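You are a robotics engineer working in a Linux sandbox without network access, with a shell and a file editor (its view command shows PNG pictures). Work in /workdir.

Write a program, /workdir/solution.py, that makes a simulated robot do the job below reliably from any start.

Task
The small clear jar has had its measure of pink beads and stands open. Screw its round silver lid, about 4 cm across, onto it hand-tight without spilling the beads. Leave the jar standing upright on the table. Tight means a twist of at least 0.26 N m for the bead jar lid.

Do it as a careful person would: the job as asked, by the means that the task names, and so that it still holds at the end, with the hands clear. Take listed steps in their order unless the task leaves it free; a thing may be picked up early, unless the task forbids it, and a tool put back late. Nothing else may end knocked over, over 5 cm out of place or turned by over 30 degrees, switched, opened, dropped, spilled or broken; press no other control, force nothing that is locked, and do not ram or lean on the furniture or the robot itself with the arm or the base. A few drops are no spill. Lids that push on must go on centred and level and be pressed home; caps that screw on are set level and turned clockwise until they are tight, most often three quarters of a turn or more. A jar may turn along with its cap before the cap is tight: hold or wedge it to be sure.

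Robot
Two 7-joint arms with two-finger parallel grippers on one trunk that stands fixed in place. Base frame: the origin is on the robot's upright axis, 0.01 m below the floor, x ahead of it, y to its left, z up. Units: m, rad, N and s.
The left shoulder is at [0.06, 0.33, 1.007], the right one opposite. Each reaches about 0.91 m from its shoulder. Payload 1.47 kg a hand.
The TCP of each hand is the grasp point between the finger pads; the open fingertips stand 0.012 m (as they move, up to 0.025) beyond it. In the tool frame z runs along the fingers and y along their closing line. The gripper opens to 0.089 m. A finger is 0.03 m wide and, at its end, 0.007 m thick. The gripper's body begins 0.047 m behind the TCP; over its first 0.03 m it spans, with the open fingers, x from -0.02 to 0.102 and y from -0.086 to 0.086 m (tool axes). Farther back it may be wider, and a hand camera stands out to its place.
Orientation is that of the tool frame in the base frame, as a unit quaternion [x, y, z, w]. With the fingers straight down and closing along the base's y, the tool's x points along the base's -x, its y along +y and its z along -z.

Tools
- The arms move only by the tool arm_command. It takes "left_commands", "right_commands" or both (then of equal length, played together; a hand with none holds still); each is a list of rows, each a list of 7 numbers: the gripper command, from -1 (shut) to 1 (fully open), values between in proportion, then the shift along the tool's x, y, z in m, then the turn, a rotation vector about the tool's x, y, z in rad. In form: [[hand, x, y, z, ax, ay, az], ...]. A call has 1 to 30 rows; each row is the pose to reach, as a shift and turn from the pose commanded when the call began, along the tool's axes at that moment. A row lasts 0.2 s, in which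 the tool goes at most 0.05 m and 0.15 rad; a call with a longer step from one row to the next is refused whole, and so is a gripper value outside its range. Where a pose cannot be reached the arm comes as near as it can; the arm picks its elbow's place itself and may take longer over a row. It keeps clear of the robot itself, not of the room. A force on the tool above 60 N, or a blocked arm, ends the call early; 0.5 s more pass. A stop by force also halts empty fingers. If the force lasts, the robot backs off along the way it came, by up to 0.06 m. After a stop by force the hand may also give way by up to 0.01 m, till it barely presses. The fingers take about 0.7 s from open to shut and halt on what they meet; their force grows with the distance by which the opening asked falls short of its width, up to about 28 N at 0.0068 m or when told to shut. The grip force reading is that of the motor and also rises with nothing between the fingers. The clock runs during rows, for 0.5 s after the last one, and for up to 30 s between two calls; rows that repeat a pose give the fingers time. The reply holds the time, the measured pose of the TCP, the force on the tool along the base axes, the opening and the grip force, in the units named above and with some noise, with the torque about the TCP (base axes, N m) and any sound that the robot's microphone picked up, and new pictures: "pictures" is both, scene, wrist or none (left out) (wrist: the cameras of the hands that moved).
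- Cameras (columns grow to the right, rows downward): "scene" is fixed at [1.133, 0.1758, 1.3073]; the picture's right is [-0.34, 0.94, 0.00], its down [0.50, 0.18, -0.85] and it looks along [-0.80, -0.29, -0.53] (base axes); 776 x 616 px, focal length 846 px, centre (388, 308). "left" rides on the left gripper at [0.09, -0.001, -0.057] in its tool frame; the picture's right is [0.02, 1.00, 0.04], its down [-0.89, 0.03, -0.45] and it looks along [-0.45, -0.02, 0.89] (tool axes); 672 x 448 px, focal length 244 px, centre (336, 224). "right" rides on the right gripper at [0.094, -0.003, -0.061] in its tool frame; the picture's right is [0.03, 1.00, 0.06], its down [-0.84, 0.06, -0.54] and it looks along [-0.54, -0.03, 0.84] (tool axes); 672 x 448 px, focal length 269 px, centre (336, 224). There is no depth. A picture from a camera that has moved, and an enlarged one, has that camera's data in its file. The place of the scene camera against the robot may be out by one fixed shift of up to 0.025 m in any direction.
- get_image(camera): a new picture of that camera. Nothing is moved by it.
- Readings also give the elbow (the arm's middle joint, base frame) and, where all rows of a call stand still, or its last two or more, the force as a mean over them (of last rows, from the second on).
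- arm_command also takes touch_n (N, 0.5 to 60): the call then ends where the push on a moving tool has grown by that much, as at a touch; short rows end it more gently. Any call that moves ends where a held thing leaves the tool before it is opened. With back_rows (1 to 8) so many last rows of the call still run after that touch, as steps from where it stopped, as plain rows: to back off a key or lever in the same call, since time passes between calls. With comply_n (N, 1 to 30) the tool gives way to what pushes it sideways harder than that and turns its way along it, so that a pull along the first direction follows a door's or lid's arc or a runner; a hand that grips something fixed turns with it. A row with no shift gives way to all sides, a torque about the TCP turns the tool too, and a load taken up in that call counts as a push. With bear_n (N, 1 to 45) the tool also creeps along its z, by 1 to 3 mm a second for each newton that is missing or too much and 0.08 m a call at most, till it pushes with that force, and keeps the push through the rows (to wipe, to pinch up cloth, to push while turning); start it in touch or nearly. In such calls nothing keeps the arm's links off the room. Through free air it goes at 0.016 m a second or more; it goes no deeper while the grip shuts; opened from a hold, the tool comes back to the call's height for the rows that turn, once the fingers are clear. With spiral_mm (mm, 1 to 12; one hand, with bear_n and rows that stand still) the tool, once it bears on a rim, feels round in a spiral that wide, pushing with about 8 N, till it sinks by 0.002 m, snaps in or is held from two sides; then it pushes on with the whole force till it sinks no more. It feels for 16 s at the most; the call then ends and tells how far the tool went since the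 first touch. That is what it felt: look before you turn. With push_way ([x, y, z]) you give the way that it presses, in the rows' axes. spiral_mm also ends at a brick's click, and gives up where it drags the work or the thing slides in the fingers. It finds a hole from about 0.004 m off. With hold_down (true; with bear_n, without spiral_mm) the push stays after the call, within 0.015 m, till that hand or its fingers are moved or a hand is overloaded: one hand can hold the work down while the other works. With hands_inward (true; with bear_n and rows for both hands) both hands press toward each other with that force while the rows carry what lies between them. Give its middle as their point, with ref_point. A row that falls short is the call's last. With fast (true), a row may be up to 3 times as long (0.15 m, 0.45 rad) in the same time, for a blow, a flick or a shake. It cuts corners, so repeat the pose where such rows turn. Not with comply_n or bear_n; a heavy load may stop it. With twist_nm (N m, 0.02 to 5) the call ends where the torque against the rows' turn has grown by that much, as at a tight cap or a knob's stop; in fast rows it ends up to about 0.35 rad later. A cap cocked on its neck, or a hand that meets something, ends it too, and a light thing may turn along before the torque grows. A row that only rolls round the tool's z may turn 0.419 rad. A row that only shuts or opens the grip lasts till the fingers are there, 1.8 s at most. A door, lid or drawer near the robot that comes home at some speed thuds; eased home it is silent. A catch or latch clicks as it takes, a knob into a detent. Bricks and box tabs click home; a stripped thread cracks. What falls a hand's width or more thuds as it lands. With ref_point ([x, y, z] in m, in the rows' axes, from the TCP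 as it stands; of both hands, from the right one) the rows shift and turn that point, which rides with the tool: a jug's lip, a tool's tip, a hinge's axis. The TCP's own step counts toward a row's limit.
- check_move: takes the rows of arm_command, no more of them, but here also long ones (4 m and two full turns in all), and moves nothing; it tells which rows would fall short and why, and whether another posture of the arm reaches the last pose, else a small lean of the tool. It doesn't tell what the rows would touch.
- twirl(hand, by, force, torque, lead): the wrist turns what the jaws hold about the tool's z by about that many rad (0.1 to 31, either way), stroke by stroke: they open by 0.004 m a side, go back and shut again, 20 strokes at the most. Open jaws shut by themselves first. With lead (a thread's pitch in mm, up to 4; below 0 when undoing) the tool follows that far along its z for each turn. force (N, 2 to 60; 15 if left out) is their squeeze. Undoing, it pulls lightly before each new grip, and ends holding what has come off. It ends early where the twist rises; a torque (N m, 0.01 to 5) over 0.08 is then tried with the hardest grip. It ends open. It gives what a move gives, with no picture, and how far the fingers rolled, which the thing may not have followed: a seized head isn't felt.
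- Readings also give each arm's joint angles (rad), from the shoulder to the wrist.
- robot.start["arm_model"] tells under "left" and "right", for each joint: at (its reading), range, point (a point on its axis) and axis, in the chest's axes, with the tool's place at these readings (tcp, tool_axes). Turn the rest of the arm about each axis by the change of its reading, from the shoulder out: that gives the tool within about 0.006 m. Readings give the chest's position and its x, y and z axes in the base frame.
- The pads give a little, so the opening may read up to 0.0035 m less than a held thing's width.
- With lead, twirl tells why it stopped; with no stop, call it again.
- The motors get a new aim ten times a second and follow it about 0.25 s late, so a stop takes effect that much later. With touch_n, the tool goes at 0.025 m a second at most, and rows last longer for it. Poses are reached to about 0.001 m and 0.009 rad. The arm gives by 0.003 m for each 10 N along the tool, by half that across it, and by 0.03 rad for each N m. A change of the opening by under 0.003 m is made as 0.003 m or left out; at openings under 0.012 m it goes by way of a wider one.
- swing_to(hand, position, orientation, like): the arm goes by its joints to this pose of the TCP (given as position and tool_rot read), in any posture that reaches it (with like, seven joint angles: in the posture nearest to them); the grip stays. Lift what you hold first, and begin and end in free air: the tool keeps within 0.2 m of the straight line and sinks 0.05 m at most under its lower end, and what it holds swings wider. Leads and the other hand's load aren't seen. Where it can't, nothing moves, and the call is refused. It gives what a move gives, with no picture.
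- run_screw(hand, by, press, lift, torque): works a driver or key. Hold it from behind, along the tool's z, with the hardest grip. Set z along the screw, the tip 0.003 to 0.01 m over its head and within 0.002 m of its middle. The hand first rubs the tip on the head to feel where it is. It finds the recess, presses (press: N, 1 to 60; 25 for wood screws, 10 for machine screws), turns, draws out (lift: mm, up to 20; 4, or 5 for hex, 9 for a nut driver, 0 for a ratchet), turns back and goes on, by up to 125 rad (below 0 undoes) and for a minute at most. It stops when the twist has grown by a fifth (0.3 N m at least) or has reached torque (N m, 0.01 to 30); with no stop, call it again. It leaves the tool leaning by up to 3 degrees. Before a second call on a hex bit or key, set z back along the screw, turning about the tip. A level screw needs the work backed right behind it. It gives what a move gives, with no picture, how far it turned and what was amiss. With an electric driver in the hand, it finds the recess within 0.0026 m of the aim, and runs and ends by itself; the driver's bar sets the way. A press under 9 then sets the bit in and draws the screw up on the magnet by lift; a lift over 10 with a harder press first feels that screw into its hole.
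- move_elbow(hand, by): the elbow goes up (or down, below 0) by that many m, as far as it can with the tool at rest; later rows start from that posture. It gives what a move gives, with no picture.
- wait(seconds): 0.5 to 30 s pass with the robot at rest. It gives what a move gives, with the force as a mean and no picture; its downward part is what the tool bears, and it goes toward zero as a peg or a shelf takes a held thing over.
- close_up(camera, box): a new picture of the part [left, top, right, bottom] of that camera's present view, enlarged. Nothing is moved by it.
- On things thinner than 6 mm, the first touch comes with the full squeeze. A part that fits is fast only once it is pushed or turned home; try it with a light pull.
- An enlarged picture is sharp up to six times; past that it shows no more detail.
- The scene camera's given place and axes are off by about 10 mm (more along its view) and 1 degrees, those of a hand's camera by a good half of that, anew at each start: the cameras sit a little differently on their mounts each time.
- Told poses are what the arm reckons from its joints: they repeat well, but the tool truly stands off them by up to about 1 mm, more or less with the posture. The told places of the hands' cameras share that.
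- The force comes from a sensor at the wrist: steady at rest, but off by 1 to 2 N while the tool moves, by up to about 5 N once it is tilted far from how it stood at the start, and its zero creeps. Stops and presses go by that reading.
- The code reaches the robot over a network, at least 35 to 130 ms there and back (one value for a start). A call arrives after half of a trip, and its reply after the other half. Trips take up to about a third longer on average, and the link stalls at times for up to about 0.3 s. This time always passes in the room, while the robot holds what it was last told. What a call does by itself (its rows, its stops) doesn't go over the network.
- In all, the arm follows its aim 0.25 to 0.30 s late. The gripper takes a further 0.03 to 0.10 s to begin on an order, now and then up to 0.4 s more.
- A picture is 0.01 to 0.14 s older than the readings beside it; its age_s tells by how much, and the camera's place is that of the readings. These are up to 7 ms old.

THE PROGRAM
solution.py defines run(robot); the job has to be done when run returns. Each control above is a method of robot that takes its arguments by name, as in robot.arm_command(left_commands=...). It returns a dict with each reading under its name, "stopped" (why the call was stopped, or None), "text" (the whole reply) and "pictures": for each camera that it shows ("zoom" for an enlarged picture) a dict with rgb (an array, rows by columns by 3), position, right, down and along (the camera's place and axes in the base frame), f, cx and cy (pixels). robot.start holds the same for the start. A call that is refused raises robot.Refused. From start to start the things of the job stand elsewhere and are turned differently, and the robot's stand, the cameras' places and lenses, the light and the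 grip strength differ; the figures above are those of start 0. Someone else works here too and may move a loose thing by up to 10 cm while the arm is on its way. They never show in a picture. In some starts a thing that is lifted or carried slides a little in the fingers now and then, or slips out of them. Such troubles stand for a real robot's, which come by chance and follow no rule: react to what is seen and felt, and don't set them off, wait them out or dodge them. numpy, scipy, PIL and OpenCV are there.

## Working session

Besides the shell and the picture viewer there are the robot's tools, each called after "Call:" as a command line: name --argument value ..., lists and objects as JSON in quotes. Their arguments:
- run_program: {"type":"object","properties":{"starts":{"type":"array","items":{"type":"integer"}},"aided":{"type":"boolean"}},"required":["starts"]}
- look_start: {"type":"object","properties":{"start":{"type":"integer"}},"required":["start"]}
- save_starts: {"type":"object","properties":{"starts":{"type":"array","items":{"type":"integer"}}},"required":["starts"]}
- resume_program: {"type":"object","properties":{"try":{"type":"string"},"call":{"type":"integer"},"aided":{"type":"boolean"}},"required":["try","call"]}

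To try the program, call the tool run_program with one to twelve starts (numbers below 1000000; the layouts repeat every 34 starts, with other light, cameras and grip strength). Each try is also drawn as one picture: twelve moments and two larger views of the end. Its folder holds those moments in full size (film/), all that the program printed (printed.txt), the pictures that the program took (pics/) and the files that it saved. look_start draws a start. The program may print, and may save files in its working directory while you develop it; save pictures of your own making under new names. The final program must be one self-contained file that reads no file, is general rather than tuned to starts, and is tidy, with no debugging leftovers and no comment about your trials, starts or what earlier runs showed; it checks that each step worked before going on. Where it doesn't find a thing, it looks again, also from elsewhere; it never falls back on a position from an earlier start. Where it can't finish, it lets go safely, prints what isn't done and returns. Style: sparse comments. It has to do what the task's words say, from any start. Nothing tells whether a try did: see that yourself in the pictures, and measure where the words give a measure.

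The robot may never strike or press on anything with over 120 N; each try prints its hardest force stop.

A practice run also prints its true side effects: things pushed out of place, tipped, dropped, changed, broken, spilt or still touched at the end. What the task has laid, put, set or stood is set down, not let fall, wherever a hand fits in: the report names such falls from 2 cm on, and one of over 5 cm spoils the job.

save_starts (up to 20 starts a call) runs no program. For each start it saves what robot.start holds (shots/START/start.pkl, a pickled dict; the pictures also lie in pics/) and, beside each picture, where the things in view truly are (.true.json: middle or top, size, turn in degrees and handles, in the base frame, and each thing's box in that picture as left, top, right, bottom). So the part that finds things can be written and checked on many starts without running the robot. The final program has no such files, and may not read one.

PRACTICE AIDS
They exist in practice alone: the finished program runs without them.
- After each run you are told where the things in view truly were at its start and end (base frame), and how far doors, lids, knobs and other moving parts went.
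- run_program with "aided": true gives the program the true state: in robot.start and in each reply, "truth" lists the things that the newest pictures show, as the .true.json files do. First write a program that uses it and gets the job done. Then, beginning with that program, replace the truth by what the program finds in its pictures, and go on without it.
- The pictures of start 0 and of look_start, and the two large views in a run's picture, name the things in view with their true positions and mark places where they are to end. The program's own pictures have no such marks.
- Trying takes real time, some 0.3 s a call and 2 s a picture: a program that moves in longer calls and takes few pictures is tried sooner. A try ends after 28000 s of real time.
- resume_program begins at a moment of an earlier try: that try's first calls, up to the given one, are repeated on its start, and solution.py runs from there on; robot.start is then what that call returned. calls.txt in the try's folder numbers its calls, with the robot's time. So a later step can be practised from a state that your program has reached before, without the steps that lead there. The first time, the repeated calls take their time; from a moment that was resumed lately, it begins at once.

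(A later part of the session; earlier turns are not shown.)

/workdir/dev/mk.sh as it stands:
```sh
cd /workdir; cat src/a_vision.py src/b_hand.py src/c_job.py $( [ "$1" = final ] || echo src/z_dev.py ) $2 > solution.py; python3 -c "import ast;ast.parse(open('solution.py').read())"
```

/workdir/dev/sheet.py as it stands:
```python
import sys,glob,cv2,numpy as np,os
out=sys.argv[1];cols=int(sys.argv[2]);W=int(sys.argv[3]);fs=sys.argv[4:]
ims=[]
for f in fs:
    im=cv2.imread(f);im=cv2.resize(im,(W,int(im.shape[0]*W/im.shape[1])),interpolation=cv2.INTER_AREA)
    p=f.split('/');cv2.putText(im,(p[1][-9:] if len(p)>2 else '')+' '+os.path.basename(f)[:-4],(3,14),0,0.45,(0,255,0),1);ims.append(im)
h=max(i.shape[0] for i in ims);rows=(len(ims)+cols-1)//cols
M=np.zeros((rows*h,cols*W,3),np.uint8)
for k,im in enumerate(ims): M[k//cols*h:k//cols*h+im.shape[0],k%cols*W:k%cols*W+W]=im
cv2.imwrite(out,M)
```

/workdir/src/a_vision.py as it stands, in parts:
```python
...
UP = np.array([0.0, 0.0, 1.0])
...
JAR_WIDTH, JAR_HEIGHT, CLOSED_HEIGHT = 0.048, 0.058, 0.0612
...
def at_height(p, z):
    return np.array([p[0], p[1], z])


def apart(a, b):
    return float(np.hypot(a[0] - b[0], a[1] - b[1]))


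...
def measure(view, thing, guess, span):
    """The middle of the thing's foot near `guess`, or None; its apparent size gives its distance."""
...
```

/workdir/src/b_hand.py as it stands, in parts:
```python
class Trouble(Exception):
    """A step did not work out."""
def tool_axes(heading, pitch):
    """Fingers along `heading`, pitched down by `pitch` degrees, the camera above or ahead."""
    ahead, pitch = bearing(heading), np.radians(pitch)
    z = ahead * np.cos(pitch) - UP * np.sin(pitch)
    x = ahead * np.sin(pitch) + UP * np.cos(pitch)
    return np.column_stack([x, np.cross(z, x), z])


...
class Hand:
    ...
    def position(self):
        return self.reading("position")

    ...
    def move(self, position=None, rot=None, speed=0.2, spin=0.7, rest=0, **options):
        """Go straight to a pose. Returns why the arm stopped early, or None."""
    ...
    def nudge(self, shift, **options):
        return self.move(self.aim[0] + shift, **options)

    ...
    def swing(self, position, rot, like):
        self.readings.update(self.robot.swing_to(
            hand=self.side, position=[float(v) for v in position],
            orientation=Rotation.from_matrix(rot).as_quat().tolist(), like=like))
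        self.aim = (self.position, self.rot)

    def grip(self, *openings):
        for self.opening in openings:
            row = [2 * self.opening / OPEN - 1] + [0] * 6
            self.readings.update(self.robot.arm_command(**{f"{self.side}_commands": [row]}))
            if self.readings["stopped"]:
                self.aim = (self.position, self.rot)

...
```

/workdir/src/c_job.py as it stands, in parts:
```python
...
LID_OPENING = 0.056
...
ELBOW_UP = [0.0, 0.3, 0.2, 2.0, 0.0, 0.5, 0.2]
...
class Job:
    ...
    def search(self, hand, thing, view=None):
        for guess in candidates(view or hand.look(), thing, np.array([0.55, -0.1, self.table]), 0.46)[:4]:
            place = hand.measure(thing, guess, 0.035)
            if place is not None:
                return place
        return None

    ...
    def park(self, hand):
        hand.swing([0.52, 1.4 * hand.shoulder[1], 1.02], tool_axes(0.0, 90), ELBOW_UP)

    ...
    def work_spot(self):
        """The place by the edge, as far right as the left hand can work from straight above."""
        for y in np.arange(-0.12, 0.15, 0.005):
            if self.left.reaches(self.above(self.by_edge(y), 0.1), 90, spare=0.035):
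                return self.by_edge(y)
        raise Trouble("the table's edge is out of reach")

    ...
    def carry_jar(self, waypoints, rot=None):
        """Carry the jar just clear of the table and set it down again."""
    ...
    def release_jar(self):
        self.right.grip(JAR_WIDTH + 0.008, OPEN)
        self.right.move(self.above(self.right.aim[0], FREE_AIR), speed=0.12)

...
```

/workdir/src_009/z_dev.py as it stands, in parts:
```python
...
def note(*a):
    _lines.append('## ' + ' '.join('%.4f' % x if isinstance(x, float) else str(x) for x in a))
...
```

View /workdir/runs/011_start0/film.png

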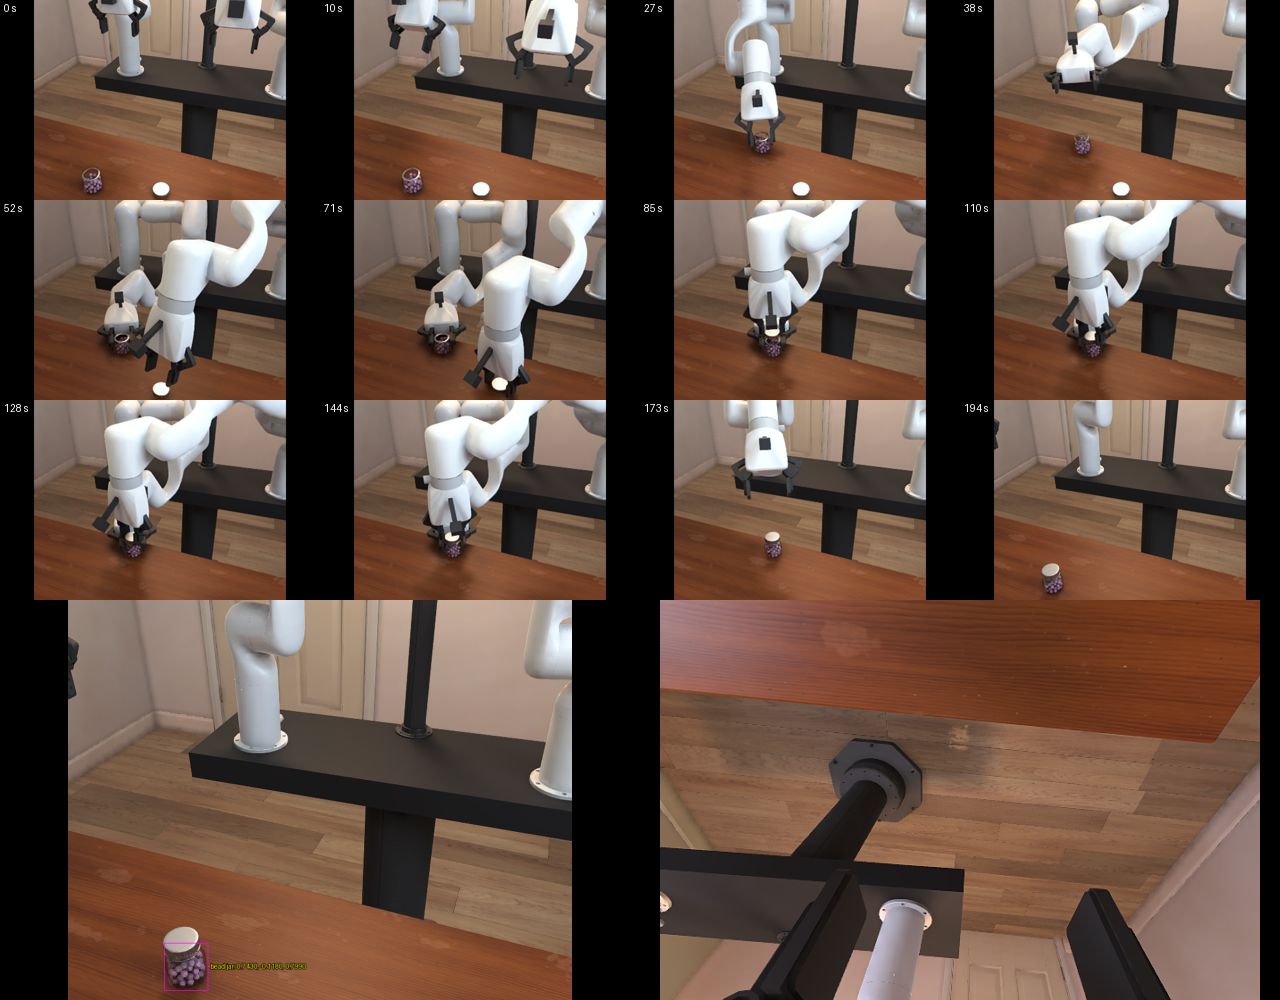

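```bash
cd /workdir; for s in 0 21; do echo == $s; awk '/jar from left/,/## closed/' runs/011_start$s/trace.txt | grep -v -E "^## (tight|stroke)|^   measure" | sed -E 's/q\[[^]]*\]//; s/seat_lid>|screw>//' | cut -c1-300; done
```

```text
== 0
## jar from left [ 0.6012 -0.0752  0.7707] [ 0.6032 -0.075   0.7691] [ 0.6033 -0.075   0.7713]
58 move l t84.6 p[0.6014,-0.0748,0.8601] yaw26.2 F[0.2,-0.3,0.1] Tz0.01 g0.04  
59 settle>move l t85.7 p[0.6019,-0.0755,0.8601] yaw26.4 F[0.2,-0.2,0.0] Tz0.01 g0.04  
60 settle>move l t86.8 p[0.6015,-0.0744,0.8603] yaw26.4 F[0.1,-0.1,0.1] Tz0.01 g0.04  
61 settle>move l t87.8 p[0.6017,-0.0755,0.859] yaw26.3 F[0.1,-0.2,0.2] Tz0.0 g0.04  
62 lid_in_hand>measure>look>picture left jar [0.601, -0.076, 0.799] yaw 11.0 tilt 0 jar lid [0.6, -0.077, 0.839] yaw -44.0 tilt 0
## in hand [-0.0045 -0.0001  0.0294] [-0.0029 -0.0002  0.0278]
63 measure>look>picture right jar [0.601, -0.076, 0.799] yaw 11.0 tilt 0 jar lid [0.6, -0.077, 0.839] yaw -44.0 tilt 0
## lid from holder [ 0.6024 -0.0754  0.8325]
64 feel l t89.4 p[0.6017,-0.0756,0.8591] yaw26.3 F[0.2,-0.3,0.2] Tz0.0 g0.04  
65 nudge>move l t91.8 p[0.6016,-0.0757,0.8539] yaw26.3 F[0.3,-0.4,0.6] Tz0.01 g0.04  stopped in row 9 (left hand): the force on the tool changed by as much as was asked; the commanded pose now lies on the row's line,as far along as the tool got
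## touch depth -0.0001 [ 0.0001 -0.0006 -0.0059]
66 move l t103.9 p[0.6052,-0.0753,0.8494] yaw26.3 F[0.4,-0.9,0.1] Tz0.0 g0.04  the left tool went since the first touch: [0.0034,0.0004,-0.0043] stopped in row 5 (left hand): it sank and bears again,or is held from two sides; the commanded pose is now the measured one
## spiral depth 0.0044 [ 0.0037 -0.0002 -0.0104]
67 nudge>move l t104.7 p[0.6052,-0.0754,0.8494] yaw26.3 F[-0.2,-0.2,1.9] Tz-0.01 g0.04  
68 roll>move l t107.4 p[0.6051,-0.0758,0.8489] yaw-18.8 F[-0.3,-2.9,2.2] Tz0.06 g0.04  
69 feel l t108.5 p[0.6051,-0.0758,0.8489] yaw-18.8 F[-0.2,-2.9,2.3] Tz0.05 g0.04  
70 grip l t109.5 p[0.6053,-0.0749,0.8477] yaw-18.8 F[0.5,-0.3,0.3] Tz0.0 g0.0504  
71 roll>move l t111.5 p[0.6056,-0.0751,0.8479] yaw71.4 F[0.3,-0.5,0.1] Tz0.01 g0.0504  
72 grip l t113.1 p[0.6045,-0.0752,0.8487] yaw71.3 F[-2.3,0.3,2.7] Tz0.0 g0.04  
73 roll>move l t117.8 p[0.6049,-0.0759,0.8476] yaw-18.6 F[-1.5,-2.2,2.5] Tz0.04 g0.04  
74 feel l t118.9 p[0.6049,-0.0759,0.8476] yaw-18.6 F[-1.6,-1.9,2.6] Tz0.02 g0.04  
75 grip l t120.4 p[0.6053,-0.075,0.8472] yaw-18.6 F[0.3,-0.2,0.2] Tz0.0 g0.0501  
76 roll>move l t122.2 p[0.6057,-0.075,0.8465] yaw71.6 F[0.3,0.0,-0.1] Tz0.01 g0.0501  
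77 grip l t123.8 p[0.6046,-0.0749,0.8473] yaw71.4 F[-3.0,1.3,1.7] Tz0.01 g0.04  
78 roll>move l t128.4 p[0.6049,-0.0756,0.8462] yaw-18.6 F[0.0,-2.6,0.1] Tz0.04 g0.04  
79 feel l t129.6 p[0.6048,-0.076,0.8462] yaw-18.6 F[0.3,-2.1,0.0] Tz0.01 g0.04  
80 grip l t130.6 p[0.6054,-0.0752,0.8464] yaw-18.6 F[0.1,-0.3,0.0] Tz0.0 g0.0504  
81 roll>move l t132.5 p[0.6047,-0.0755,0.8462] yaw71.6 F[0.1,-0.3,0.1] Tz0.0 g0.0504  
82 grip l t134.1 p[0.6042,-0.0748,0.8466] yaw71.4 F[-2.1,0.2,0.8] Tz0.02 g0.04  
83 roll>move l t136.5 p[0.6045,-0.0747,0.8462] yaw38.7 F[0.1,0.0,0.0] Tz-0.15 g0.04  stopped in row 8 (left hand): the torque grew by the amount asked; the commanded pose is now the measured one
84 feel l t137.7 p[0.6044,-0.0748,0.8462] yaw38.7 F[0.3,0.1,0.1] Tz-0.17 g0.04  
85 roll>move l t138.5 p[0.6044,-0.075,0.8462] yaw37.9 F[0.3,-1.1,0.2] Tz0.15 g0.04  
86 feel l t139.6 p[0.6044,-0.075,0.8462] yaw37.9 F[0.5,-1.0,0.2] Tz0.15 g0.04  
87 roll>move l t140.5 p[0.6045,-0.0751,0.8462] yaw36.7 F[0.6,-1.0,0.1] Tz0.25 g0.04  
88 feel l t141.6 p[0.6045,-0.075,0.8462] yaw36.8 F[0.7,-0.8,0.2] Tz0.25 g0.04  
89 roll>move l t142.5 p[0.6045,-0.0752,0.8462] yaw35.2 F[0.7,-0.9,0.0] Tz0.27 g0.04  
90 feel l t143.6 p[0.6045,-0.0752,0.8462] yaw35.2 F[0.7,-1.1,0.0] Tz0.26 g0.04  
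91 roll>move l t144.5 p[0.6045,-0.0752,0.8462] yaw34.0 F[0.6,-0.9,0.0] Tz0.29 g0.04  
92 feel l t145.6 p[0.6045,-0.0752,0.8462] yaw33.8 F[0.8,-0.9,0.0] Tz0.3 g0.04  
93 roll>move l t146.5 p[0.6046,-0.0752,0.8461] yaw32.4 F[0.3,-0.8,0.2] Tz0.31 g0.04  
94 feel l t147.6 p[0.6046,-0.0753,0.8461] yaw32.3 F[0.2,-0.6,0.1] Tz0.31 g0.04  
95 roll>move l t148.4 p[0.6046,-0.0753,0.8461] yaw30.8 F[0.2,-0.5,0.2] Tz0.31 g0.04  
96 feel l t149.6 p[0.6046,-0.0753,0.8461] yaw30.8 F[0.2,-0.6,0.1] Tz0.3 g0.04  
97 roll>move l t150.4 p[0.6049,-0.0753,0.8462] yaw29.4 F[0.2,-0.8,0.0] Tz0.32 g0.04  
98 feel l t151.6 p[0.6049,-0.0753,0.8462] yaw29.4 F[0.3,-0.7,0.1] Tz0.3 g0.04  
99 roll>move l t152.5 p[0.6049,-0.0753,0.8462] yaw28.1 F[0.3,-0.9,0.2] Tz0.32 g0.04  
100 feel l t153.6 p[0.6049,-0.0753,0.8462] yaw28.1 F[0.4,-0.8,0.1] Tz0.32 g0.04  
101 roll>move l t154.4 p[0.6049,-0.0753,0.8462] yaw26.7 F[0.3,-0.8,0.0] Tz0.31 g0.04  
102 feel l t155.5 p[0.6049,-0.0753,0.8462] yaw26.7 F[0.5,-0.8,0.1] Tz0.31 g0.04  
103 roll>move l t156.4 p[0.6049,-0.0749,0.8462] yaw25.7 F[0.7,-1.6,0.1] Tz0.55 g0.04  
104 feel l t157.5 p[0.6049,-0.0751,0.8462] yaw25.7 F[0.9,-1.8,0.2] Tz0.55 g0.04  
105 let_go>grip l t158.6 p[0.6049,-0.0751,0.8462] yaw24.6 F[0.6,-0.3,0.0] Tz0.0 g0.0563  
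106 let_go>nudge>move l t160.2 p[0.6047,-0.0747,0.8756] yaw24.6 F[0.3,-0.2,0.0] Tz0.01 g0.0563  
107 let_go>nudge>move l t162.6 p[0.604,0.0745,0.9651] yaw24.6 F[0.4,-0.2,0.0] Tz0.01 g0.0563  
108 let_go>measure>look>picture right jar [0.603, -0.075, 0.799] yaw 11.0 tilt 1 jar lid [0.603, -0.075, 0.826] yaw 46.0 tilt 1
## closed [ 0.6047 -0.0742  0.7701] [ 0.6032 -0.075   0.7691]
== 21
## jar from left [ 0.568  -0.1167  0.7681] [ 0.5702 -0.1155  0.7692] [ 0.5701 -0.1154  0.7694]
48 move l t70.4 p[0.5686,-0.1173,0.856] yaw29.7 F[-0.1,0.2,0.0] Tz0.0 g0.0405  
49 settle>move l t71.5 p[0.5677,-0.1164,0.8574] yaw29.7 F[0.0,0.1,0.0] Tz0.0 g0.0405  
50 settle>move l t72.5 p[0.5678,-0.1167,0.8573] yaw29.1 F[0.0,0.1,0.1] Tz0.0 g0.0405  
51 settle>move l t73.6 p[0.5684,-0.1172,0.8562] yaw29.5 F[0.0,0.1,0.1] Tz-0.01 g0.0405  
52 lid_in_hand>measure>look>picture left jar [0.569, -0.116, 0.797] yaw 7.0 tilt 0 jar lid [0.567, -0.118, 0.837] yaw -32.0 tilt 0
## in hand [-0.0049  0.0004  0.0272] [-0.0018  0.      0.0255]
53 measure>look>picture right jar [0.569, -0.116, 0.797] yaw 7.0 tilt 0 jar lid [0.567, -0.118, 0.837] yaw -32.0 tilt 0
## lid from holder [ 0.5683 -0.1173  0.8305]
54 feel l t75.1 p[0.5684,-0.1172,0.8562] yaw29.5 F[0.0,0.1,0.1] Tz0.0 g0.0405  
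55 nudge>move l t77.7 p[0.5685,-0.1177,0.8509] yaw29.5 F[0.0,0.1,0.8] Tz0.0 g0.0405  stopped in row 10 (left hand): the force on the tool changed by as much as was asked; the commanded pose now lies on the row's line,as far along as the tool got
## touch depth -0.0000 [ 0.0007 -0.0009 -0.006 ]
56 move l t95.0 p[0.571,-0.111,0.8466] yaw29.2 F[-0.3,-3.3,5.1] Tz-0.01 g0.0405  the left tool went since the first touch: [0.0028,0.0067,-0.0043]
## spiral depth 0.0043 [ 0.0032  0.0058 -0.0103]
57 nudge>move l t95.8 p[0.5709,-0.111,0.8466] yaw29.2 F[-0.6,-3.6,6.2] Tz0.0 g0.0405  
58 roll>move l t98.5 p[0.5711,-0.1123,0.8461] yaw-15.7 F[-0.9,-4.5,5.9] Tz0.02 g0.0405  
59 feel l t99.6 p[0.571,-0.1124,0.8461] yaw-15.9 F[-1.2,-4.3,6.0] Tz0.02 g0.0405  
60 grip l t101.5 p[0.5709,-0.113,0.8462] yaw-15.8 F[0.0,0.1,0.1] Tz0.0 g0.0504  
61 roll>move l t103.3 p[0.5715,-0.1084,0.8411] yaw74.3 F[0.1,0.2,0.1] Tz0.0 g0.0504  
62 grip l t104.9 p[0.5715,-0.1088,0.8412] yaw74.2 F[0.5,-0.3,0.1] Tz0.0 g0.04  
63 roll>move l t109.6 p[0.5722,-0.1116,0.8411] yaw-16.0 F[5.6,-6.7,0.1] Tz0.04 g0.04  
64 feel l t110.7 p[0.5722,-0.1115,0.8412] yaw-16.1 F[5.8,-6.7,0.0] Tz0.04 g0.04  
65 grip l t112.2 p[0.5722,-0.1112,0.8413] yaw-16.2 F[-0.2,0.2,0.0] Tz0.0 g0.0495  
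66 roll>move l t114.2 p[0.5712,-0.1084,0.8414] yaw74.2 F[0.1,0.1,0.0] Tz-0.01 g0.0495  
67 grip l t115.8 p[0.5714,-0.1086,0.8413] yaw74.1 F[0.7,-0.4,0.1] Tz0.0 g0.0405  
68 roll>move l t120.5 p[0.572,-0.1117,0.8408] yaw-15.9 F[5.9,-6.9,0.1] Tz0.04 g0.0405  
69 feel l t121.6 p[0.572,-0.1118,0.8408] yaw-15.9 F[5.9,-7.0,0.1] Tz0.05 g0.0405  
70 grip l t123.5 p[0.5715,-0.1118,0.841] yaw-16.0 F[-0.1,-0.1,0.2] Tz0.0 g0.0499  
71 roll>move l t125.5 p[0.5718,-0.109,0.8398] yaw74.1 F[0.3,0.1,0.1] Tz-0.01 g0.0499  
72 grip l t126.7 p[0.5715,-0.1092,0.8397] yaw74.1 F[0.7,-0.4,0.2] Tz0.0 g0.0405  
73 roll>move l t131.4 p[0.5721,-0.1121,0.8396] yaw-15.9 F[5.4,-7.1,0.1] Tz0.07 g0.0405  
74 feel l t132.5 p[0.5722,-0.112,0.8397] yaw-15.9 F[5.3,-7.0,0.2] Tz0.07 g0.0405  
75 grip l t134.1 p[0.5722,-0.1116,0.8399] yaw-16.1 F[0.1,0.2,0.0] Tz0.0 g0.0499  
76 roll>move l t135.9 p[0.5713,-0.109,0.8386] yaw74.5 F[0.1,0.0,0.0] Tz0.0 g0.0499  
77 grip l t137.2 p[0.5714,-0.1092,0.8389] yaw74.3 F[0.1,0.0,0.3] Tz0.0 g0.04  
78 roll>move l t139.2 p[0.5724,-0.1094,0.8393] yaw48.3 F[0.3,-0.6,0.0] Tz0.05 g0.0405  stopped in row 7 (left hand): the torque grew by the amount asked; the commanded pose is now the measured one
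79 feel l t140.4 p[0.5724,-0.1093,0.8392] yaw48.3 F[0.4,-0.1,0.0] Tz0.02 g0.0405  
80 roll>move l t141.2 p[0.5725,-0.1095,0.8391] yaw47.5 F[0.3,-0.5,0.1] Tz0.35 g0.0405  
81 feel l t142.3 p[0.5725,-0.1095,0.8391] yaw47.5 F[0.3,-0.3,0.0] Tz0.37 g0.0405  
82 roll>move l t143.2 p[0.5726,-0.1095,0.8389] yaw46.7 F[0.4,-0.7,0.2] Tz0.68 g0.0405  
83 feel l t144.3 p[0.5726,-0.1096,0.839] yaw46.7 F[0.4,-1.0,0.2] Tz0.69 g0.0405  
84 let_go>grip l t145.4 p[0.5725,-0.1096,0.8389] yaw45.4 F[0.1,0.3,0.2] Tz0.0 g0.0561  
85 let_go>nudge>move l t146.3 p[0.5728,-0.1095,0.869] yaw45.4 F[-0.2,-0.3,0.0] Tz-0.01 g0.0561  
86 let_go>nudge>move l t148.1 p[0.5728,0.0406,0.9595] yaw45.4 F[0.0,0.2,0.3] Tz0.0 g0.0561  
87 let_go>measure>look>picture right jar [0.568, -0.115, 0.798] yaw 9.0 tilt 1 jar lid [0.568, -0.114, 0.825] yaw 59.0 tilt 1
## closed [ 0.5685 -0.1146  0.7687] [ 0.5702 -0.1155  0.7692]
```

```bash
cd /workdir; cat > dev/x_grid.py <<'EOF'

def _seat(self):
    hand, rot = self.left, tool_axes(self.heading, 90)
    beside = self.work_spot() + rot @ [0.02, -0.075, 0]
    hand.nudge(0.005 * UP, speed=0.03)
    hand.move(at_height(beside, hand.aim[0][2]), rot, speed=0.1)
    if apart(self.jar, self.work_spot()) > 0.01:
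        self.carry_jar([self.work_spot()])
    on_rim = self.table + JAR_HEIGHT + self.pinch[2]
    hand.move(at_height(beside, on_rim + 0.004), speed=0.1, rest=1)
    jl = hand.measure("open jar", self.jar, 0.01)
    jr = self.right.measure("open jar", self.jar, 0.01)
    over = at_height((jr if jl is None else jl) - rot @ self.pinch, on_rim + 0.004)
    hand.move(over, rot, speed=0.1, rest=1)
    lr = self.right.measure("lid", hand.position + hand.rot @ self.pinch, 0.006)
    tr = hand.position + at_height(jr - lr, 0)
    note("EST", (rot.T @ (tr - over))[:2].tolist(), (rot.T @ (jr - over))[:2].tolist(), jl, jr, lr, hand.position, self.pinch, self.table)
    pts = sorted([(i, j) for i in range(-3, 4) for j in range(-3, 4) if i*i+j*j <= 10], key=lambda p: -p[0]**2 - p[1]**2)
    for i, j in pts:
        p = at_height(tr + rot @ [0.0007 * i, 0.0007 * j, 0], on_rim + 0.002)
        hand.move(p, rot, speed=0.02)
        hand.move(p - 0.005 * UP, rot, speed=0.005, touch_n=2)
        d = on_rim - hand.position[2]
        note("TOUCH", (rot.T @ (hand.position + hand.rot @ self.pinch - rot @ self.pinch - over))[:2].round(5).tolist(), d, hand.force)
        if hand.move(at_height(hand.aim[0], on_rim + 0.002), speed=0.01, touch_n=8):
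            note("stuck"); print('stuck'); break
    note("after", self.right.measure("lid", hand.position + hand.rot @ self.pinch, 0.006) - hand.position, lr - tr + at_height(jr - lr, 0))
    hand.move(at_height(beside, on_rim + 0.004), speed=0.1, rest=1)
    note("jar after", self.right.measure("open jar", self.jar, 0.01) - jr)
    hand.nudge(-0.061 * UP, speed=0.05); hand.grip(LID_OPENING); hand.nudge(0.15 * UP); self.park(hand)
    self.release_jar(); self.park(self.right)
    raise Trouble("x")
Job.seat_lid = _seat
def _park(self, hand):
    hand.swing([0.42, 1.2 * hand.shoulder[1], 1.02], tool_axes(0.0, 100), ELBOW_UP)
Job.park = _park
EOF
sh dev/mk.sh dev dev/x_grid.py
```

```text
(no output)
```

Call:
run_program --starts '[1,4,6,8,10,11]' --aided true

```text
start 1: the program ran to its end; ended at 229 s after 181 calls; force stops 0; side effects: none; picture: runs/012_start1/film.png
truly, at the start (base frame, m): bead jar middle [0.599, 0.019, 0.787], turned 83.0 degrees; bead jar lid middle [0.708, 0.002, 0.764], turned -92.0 degrees
truly, at the end (base frame, m): bead jar middle [0.606, -0.078, 0.787], turned 71.0 degrees
truly, parts that move: striped card cover turns from 0 (shut) to 110 (open) degrees: 20.8 at the start, 20.8 to 20.8 on the way, 20.8 at the end
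Not done: x

start 4: the program crashed; ended at 65 s after 46 calls; force stops 0; side effects: bead jar is still touched; bead jar/cap is still touched; picture: runs/012_start4/film.png
truly, at the start (base frame, m): bead jar middle [0.723, -0.099, 0.792], turned 88.0 degrees; bead jar lid middle [0.679, 0.037, 0.769], turned -94.0 degrees
truly, at the end (base frame, m): bead jar middle [0.57, -0.115, 0.792], turned 94.0 degrees; bead jar lid middle [0.569, -0.115, 0.831], turned -44.0 degrees; word sticker middle [0.882, -0.257, 0.769], turned 178.0 degrees; word sticker middle [0.878, -0.269, 0.769], turned 178.0 degrees; word sticker middle [0.877, -0.282, 0.769], turned 178.0 degrees; word sticker middle [0.882, -0.294, 0.769], turned 178.0 degrees; word sticker middle [0.881, -0.307, 0.769], turned 178.0 degrees; word sticker middle [0.905, -0.27, 0.769], turned 178.0 degrees; word sticker middle [0.912, -0.258, 0.769], turned 178.0 degrees; word sticker middle [0.882, -0.319, 0.769], turned 178.0 degrees; word sticker middle [0.903, -0.283, 0.769], turned 178.0 degrees; white ring charm bag middle [0.932, -0.204, 0.775], turned -95.0 degrees; sticker sheet middle [0.917, -0.289, 0.769], turned 178.0 degrees; word sticker middle [0.918, -0.296, 0.769], turned 178.0 degrees; word sticker middle [0.916, -0.308, 0.769], turned 178.0 degrees; word sticker middle [0.934, -0.272, 0.769], turned 178.0 degrees
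truly, parts that move: striped card cover turns from 0 (shut) to 110 (open) degrees: 20.8 at the start, 20.8 to 20.8 on the way, 20.8 at the end
Traceback (most recent call last):
  File "solution.py", line 771, in run
    try: _run(_Spy(robot))
         ~~~~^^^^^^^^^^^^^
  File "solution.py", line 724, in run
    job.seat_lid()
    ~~~~~~~~~~~~^^
  File "solution.py", line 790, in _seat
    tr = hand.position + at_height(jr - lr, 0)
                                   ~~~^~~~
TypeError: unsupported operand type(s) for -: 'NoneType' and 'float'

start 6: the program crashed; ended at 228 s after 171 calls; force stops 0; side effects: bead jar is still touched; bead jar/cap is still touched; picture: runs/012_start6/film.png
truly, at the start (base frame, m): bead jar middle [0.71, -0.124, 0.797], turned -78.0 degrees; bead jar lid middle [0.7, -0.009, 0.773], turned -91.0 degrees
truly, at the end (base frame, m): bead jar middle [0.605, -0.076, 0.797], turned -79.0 degrees; bead jar lid middle [0.604, -0.076, 0.845], turned -39.0 degrees; striped card cover middle [0.969, -0.018, 0.787], turned to 20.8 degrees (shut 0.0, open 110.0); striped card middle [0.969, -0.021, 0.771], turned -90.0 degrees; word sticker middle [0.959, -0.284, 0.773], turned -179.0 degrees; word sticker middle [0.956, -0.297, 0.773], turned -179.0 degrees; word sticker middle [0.956, -0.309, 0.773], turned -179.0 degrees; white ring charm bag middle [1.006, -0.228, 0.779], turned -91.0 degrees; word sticker middle [0.989, -0.284, 0.773], turned -179.0 degrees; word sticker middle [0.983, -0.296, 0.773], turned -179.0 degrees; word sticker middle [0.982, -0.309, 0.773], turned -179.0 degrees
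truly, parts that move: striped card cover turns from 0 (shut) to 110 (open) degrees: 20.8 at the start, 20.8 to 20.8 on the way, 20.8 at the end
Traceback (most recent call last):
  File "solution.py", line 771, in run
    try: _run(_Spy(robot))
         ~~~~^^^^^^^^^^^^^
  File "solution.py", line 724, in run
    job.seat_lid()
    ~~~~~~~~~~~~^^
  File "solution.py", line 801, in _seat
    note("after", self.right.measure("lid", hand.position + hand.rot @ self.pinch, 0.006) - hand.position, lr - tr + at_height(jr - lr, 0))
                  ~~~~~~~~~~~~~~~~~~~~~~~~~~~~~~~~~~~~~~~~~~~~~~~~~~~~~~~~~~~~~~~~~~~~~~~~^~~~~~~~~~~~~~~
TypeError: unsupported operand type(s) for -: 'NoneType' and 'float'

start 8: the program ran to its end; ended at 228 s after 181 calls; force stops 0; side effects: none; picture: runs/012_start8/film.png
truly, at the start (base frame, m): bead jar middle [0.626, -0.123, 0.797], turned -18.0 degrees; bead jar lid middle [0.689, -0.006, 0.774], turned -97.0 degrees
truly, at the end (base frame, m): bead jar middle [0.579, -0.102, 0.797], turned -20.0 degrees
truly, parts that move: striped card cover turns from 0 (shut) to 110 (open) degrees: 20.8 at the start, 20.8 to 20.8 on the way, 20.8 at the end
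Not done: x

start 10: the program ran to its end; ended at 211 s after 169 calls; force stops 0; side effects: none; picture: runs/012_start10/film.png
truly, at the start (base frame, m): bead jar middle [0.669, -0.247, 0.785], turned -148.0 degrees; bead jar lid middle [0.693, 0.037, 0.762], turned -92.0 degrees
truly, at the end (base frame, m): bead jar middle [0.595, -0.088, 0.785], turned -138.0 degrees
truly, parts that move: pink envelope flap turns from 180 (shut) to 10 (open) degrees: 172 at the start, 172 to 172 on the way, 172 at the end; striped card cover turns from 0 (shut) to 110 (open) degrees: 20.8 at the start, 20.8 to 20.8 on the way, 20.8 at the end
Not done: x

start 11: the program ran to its end; ended at 221 s after 167 calls; force stops 0; side effects: none; picture: runs/012_start11/film.png
truly, at the start (base frame, m): bead jar middle [0.577, -0.131, 0.782], turned 90.0 degrees; bead jar lid middle [0.648, 0.098, 0.758], turned -83.0 degrees
truly, at the end (base frame, m): bead jar middle [0.576, -0.111, 0.782], turned 94.0 degrees
truly, parts that move: striped card cover turns from 0 (shut) to 110 (open) degrees: 20.8 at the start, 20.8 to 20.8 on the way, 20.8 at the end
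Not done: x
```

```bash
cd /workdir; grep -E "^## (EST|after|jar after|stuck)" runs/012_*/trace.txt | cut -c1-330; cat > dev/pg.py <<'EOF'
import re,glob,sys,numpy as np,cv2
ims=[]
for f in sorted(glob.glob(sys.argv[1]+'*/trace.txt')):
    t=open(f).read(); im=np.full((400,400,3),255,np.uint8)
    P=lambda x,y:(int(200+y*50000),int(250-x*50000))
    for k in range(-5,6): cv2.line(im,P(k/1e3,-.01),P(k/1e3,.01),(220,220,220)); cv2.line(im,P(-.01,k/1e3),P(.01,k/1e3),(220,220,220))
    m=re.search(r'## EST (\[.*?\]) (\[.*?\])',t)
    if not m: continue
    for a,d in re.findall(r'## TOUCH (\[.*?\]) (\S+)',t):
        cv2.circle(im,P(*eval(a)),5,(0,160,0) if float(d)>0.0018 else (0,0,220),-1)
    cv2.drawMarker(im,P(0,0),(0,0,0)); cv2.drawMarker(im,P(*eval(m[1])),(255,0,0),cv2.MARKER_TILTED_CROSS);cv2.drawMarker(im,P(*eval(m[2])),(200,0,200),cv2.MARKER_DIAMOND)
    cv2.putText(im,f.split('/')[1],(5,15),0,.5,(0,0,0)); ims.append(im)
while len(ims)%3: ims.append(ims[0]*0)
cv2.imwrite('dev/g.png',np.vstack([np.hstack(ims[i:i+3]) for i in range(0,len(ims),3)]))
EOF
python3 dev/pg.py runs/012_; ls runs/012_start4/pics | tail -3;  ls runs/012_start6/pics | tail -3
```

```text
runs/012_start1/trace.txt:## EST [0.0015531935452682505, 0.0004524785657019319] [0.002274012778321415, -0.0008057621110890538] [ 0.6056 -0.0769  0.7587] [ 0.6073 -0.0752  0.7593] [ 0.6052 -0.0756  0.8194] [ 0.6051 -0.077   0.8455] [-0.0001 -0.      0.026 ] 0.7576
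runs/012_start1/trace.txt:## after [ 0.      0.0017 -0.0266] [ 0.0001  0.0014 -0.0261]
runs/012_start1/trace.txt:## jar after [-0.0003 -0.0001  0.0004]
runs/012_start10/trace.txt:## EST [0.000900313100917414, 6.652024949528695e-05] [0.0020518606846167482, -0.0010875355469026756] [ 0.5958 -0.0872  0.7581] [ 0.597  -0.0854  0.758 ] [ 0.5958 -0.0853  0.8175] [ 0.5953 -0.0868  0.8449] [ 0.0002 -0.      0.0257] 0.7572
runs/012_start10/trace.txt:## after [ 0.0006  0.0016 -0.0271] [ 0.0005  0.0015 -0.0274]
runs/012_start10/trace.txt:## jar after [ 0.0006  0.0003 -0.0001]
runs/012_start11/trace.txt:## EST [0.0017263289866757175, 0.00041415204922889975] [0.0013088068122175322, 0.001776886445060602] [ 0.5761 -0.1097  0.7541] [ 0.5783 -0.1105  0.7537] [ 0.5769 -0.11    0.8135] [ 0.5766 -0.1086  0.84  ] [-0.0002  0.      0.0261] 0.7523
runs/012_start11/trace.txt:## after [ 0.0005 -0.0008 -0.0268] [ 0.0003 -0.0014 -0.0265]
runs/012_start11/trace.txt:## jar after [-0.0001 -0.0002  0.0004]
runs/012_start6/trace.txt:## EST [0.0021488983945113353, 0.0003520627533249721] [0.002157314419837934, 0.0007292231004532374] [ 0.6032 -0.0757  0.7675] [ 0.6057 -0.0752  0.7689] [ 0.6028 -0.0759  0.827 ] [ 0.6026 -0.0756  0.8533] [-0.0003 -0.      0.0258] 0.7671
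runs/012_start8/trace.txt:## EST [0.001556161328808174, 0.00034611629882307516] [0.002087045899715281, 0.000812439399288831] [ 0.5796 -0.102   0.7685] [ 0.5815 -0.102   0.7694] [ 0.58   -0.1031  0.8285] [ 0.5793 -0.1029  0.8553] [0.0004 0.     0.026 ] 0.7682
runs/012_start8/trace.txt:## after [ 0.0011 -0.0003 -0.0265] [ 0.0007 -0.0002 -0.0268]
runs/012_start8/trace.txt:## jar after [-0.0007 -0.0002  0.0005]
053_zoom.png
055_zoom.json
055_zoom.png
072_zoom.png
202_zoom.json
202_zoom.png
```

View /workdir/dev/g.png

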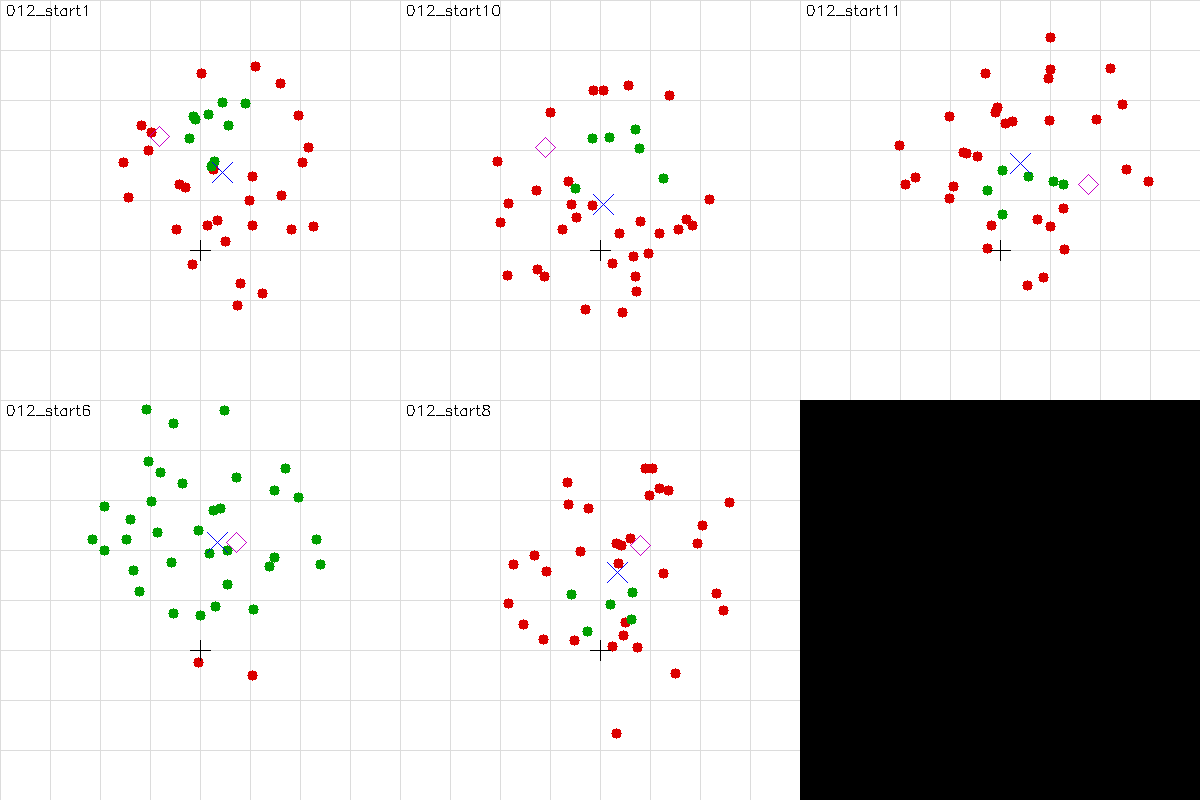

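```bash
cd /workdir; ls runs/012_start4/pics runs/012_start6/pics | grep png | tr '\n' ' '; python3 dev/sheet.py dev/s.png 2 620 runs/012_start4/pics/053_zoom.png runs/012_start4/pics/055_zoom.png runs/012_start6/pics/072_zoom.png runs/012_start6/pics/202_zoom.png; awk '/## EST/,0' runs/012_start6/trace.txt | sed -E 's/q\[[^]]*\]//' | cut -c1-150 | head -20; tail -8 runs/012_start4/trace.txt | cut -c1-200; tail -3 runs/012_start6/trace.txt
```

```text
000_left.png 000_right.png 000_scene.png 004_right.png 005_left.png 006_zoom.png 007_zoom.png 008_zoom.png 009_zoom.png 013_zoom.png 015_zoom.png 029_zoom.png 031_zoom.png 034_zoom.png 040_zoom.png 042_zoom.png 047_zoom.png 052_zoom.png 053_zoom.png 055_zoom.png 000_left.png 000_right.png 000_scene.png 004_right.png 005_left.png 006_zoom.png 007_zoom.png 012_zoom.png 014_zoom.png 028_zoom.png 030_zoom.png 033_zoom.png 039_zoom.png 041_zoom.png 053_zoom.png 055_zoom.png 060_zoom.png 069_zoom.png 070_zoom.png 072_zoom.png 202_zoom.png ## EST [0.0021488983945113353, 0.0003520627533249721] [0.002157314419837934, 0.0007292231004532374] [ 0.6032 -0.0757  0.7675] [ 0.6057 -0.0752  0.7689
60 move l t81.7 p[0.6027,-0.0754,0.851] yaw26.3 F[0.3,0.2,0.2] Tz0.0 g0.0403  
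61 move l t83.2 p[0.6031,-0.0756,0.8508] yaw26.3 F[0.3,0.3,0.9] Tz0.0 g0.0403  stopped in row 4 (left hand): the force on the tool changed by as much 
## TOUCH [-0.00025, -3e-05] 0.0001 [0.3 0.3 0.9]
62 move l t84.3 p[0.6029,-0.0755,0.8529] yaw26.3 F[0.2,0.1,0.0] Tz0.0 g0.0403  
63 move l t85.1 p[0.6034,-0.0767,0.853] yaw26.8 F[0.3,0.1,0.2] Tz-0.01 g0.0403  
64 move l t87.0 p[0.6036,-0.0766,0.851] yaw26.8 F[0.0,0.0,0.7] Tz0.0 g0.0403  stopped in row 6 (left hand): the force on the tool changed by as much a
## TOUCH [-0.0005, 0.00104] -0.0001 [0.  0.  0.7]
65 move l t87.9 p[0.6036,-0.0765,0.8531] yaw26.8 F[0.5,0.2,0.2] Tz-0.01 g0.0403  
66 move l t88.7 p[0.6039,-0.0733,0.8528] yaw26.5 F[0.0,0.3,0.5] Tz0.0 g0.0403  
67 move l t90.6 p[0.6043,-0.0731,0.8481] yaw26.4 F[0.3,0.0,0.5] Tz0.0 g0.0403  
## TOUCH [0.00199, -0.00192] 0.0028 [0.3 0.  0.5]
68 move l t91.9 p[0.604,-0.0729,0.8525] yaw26.4 F[0.1,0.0,0.3] Tz0.01 g0.0403  
69 move l t92.9 p[0.6057,-0.0771,0.8522] yaw26.4 F[0.0,-0.2,0.2] Tz0.0 g0.0403  
70 move l t94.8 p[0.606,-0.0771,0.8477] yaw26.4 F[0.3,-0.4,0.0] Tz0.0 g0.0403  
## TOUCH [0.00172, 0.00241] 0.0032 [ 0.3 -0.4  0. ]
71 move l t96.0 p[0.6059,-0.0772,0.8529] yaw26.4 F[0.2,-0.1,0.6] Tz0.0 g0.0403  
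72 move l t97.1 p[0.6052,-0.0723,0.8528] yaw26.4 F[0.4,-0.2,0.4] Tz-0.02 g0.0403  
73 move l t99.0 p[0.6051,-0.0727,0.8476] yaw26.4 F[0.2,0.0,0.4] Tz0.0 g0.0403  
## TOUCH [0.00288, -0.00192] 0.0033 [0.2 0.  0.4]
42 move l t62.5 p[0.5563,-0.0388,0.8485] yaw25.2 F[0.2,-0.4,0.2] Tz-0.01 g0.04 q[0.6,0.6,0.1,1.5,-0.1,1.0,1.1] 
43 measure>look>picture left jar [0.57, -0.115, 0.792] yaw 94.0 tilt 0 jar lid [0.554, -0.04, 0.83] yaw -44.0 tilt 0
   measure open jar [ 0.5724 -0.114   0.7633] -> [ 0.5707 -0.1139  0.7652]
44 measure>look>picture right jar [0.57, -0.115, 0.792] yaw 94.0 tilt 0 jar lid [0.554, -0.04, 0.83] yaw -44.0 tilt 0
   measure open jar [ 0.5724 -0.114   0.7633] -> None
45 move l t65.1 p[0.571,-0.114,0.8493] yaw25.2 F[0.1,-0.5,-0.2] Tz0.0 g0.04 q[0.7,0.9,0.1,1.1,-0.1,1.2,1.2] 
46 measure>look>picture right jar [0.57, -0.115, 0.792] yaw 94.0 tilt 0 jar lid [0.569, -0.115, 0.831] yaw -44.0 tilt 0
   measure lid [ 0.5706 -0.1142  0.8248] -> [ 0.5717 -0.1143  0.8234]
170 move l t228.0 p[0.6055,-0.0747,0.8525] yaw26.4 F[0.2,-0.4,0.6] Tz0.01 g0.04 q[0.6,0.9,0.1,1.1,-0.1,1.2,1.1] 
171 measure>look>picture right jar [0.605, -0.076, 0.797] yaw -79.0 tilt 0 jar lid [0.604, -0.076, 0.845] yaw -39.0 tilt 2
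   measure lid [ 0.6053 -0.0747  0.8267] -> None
```

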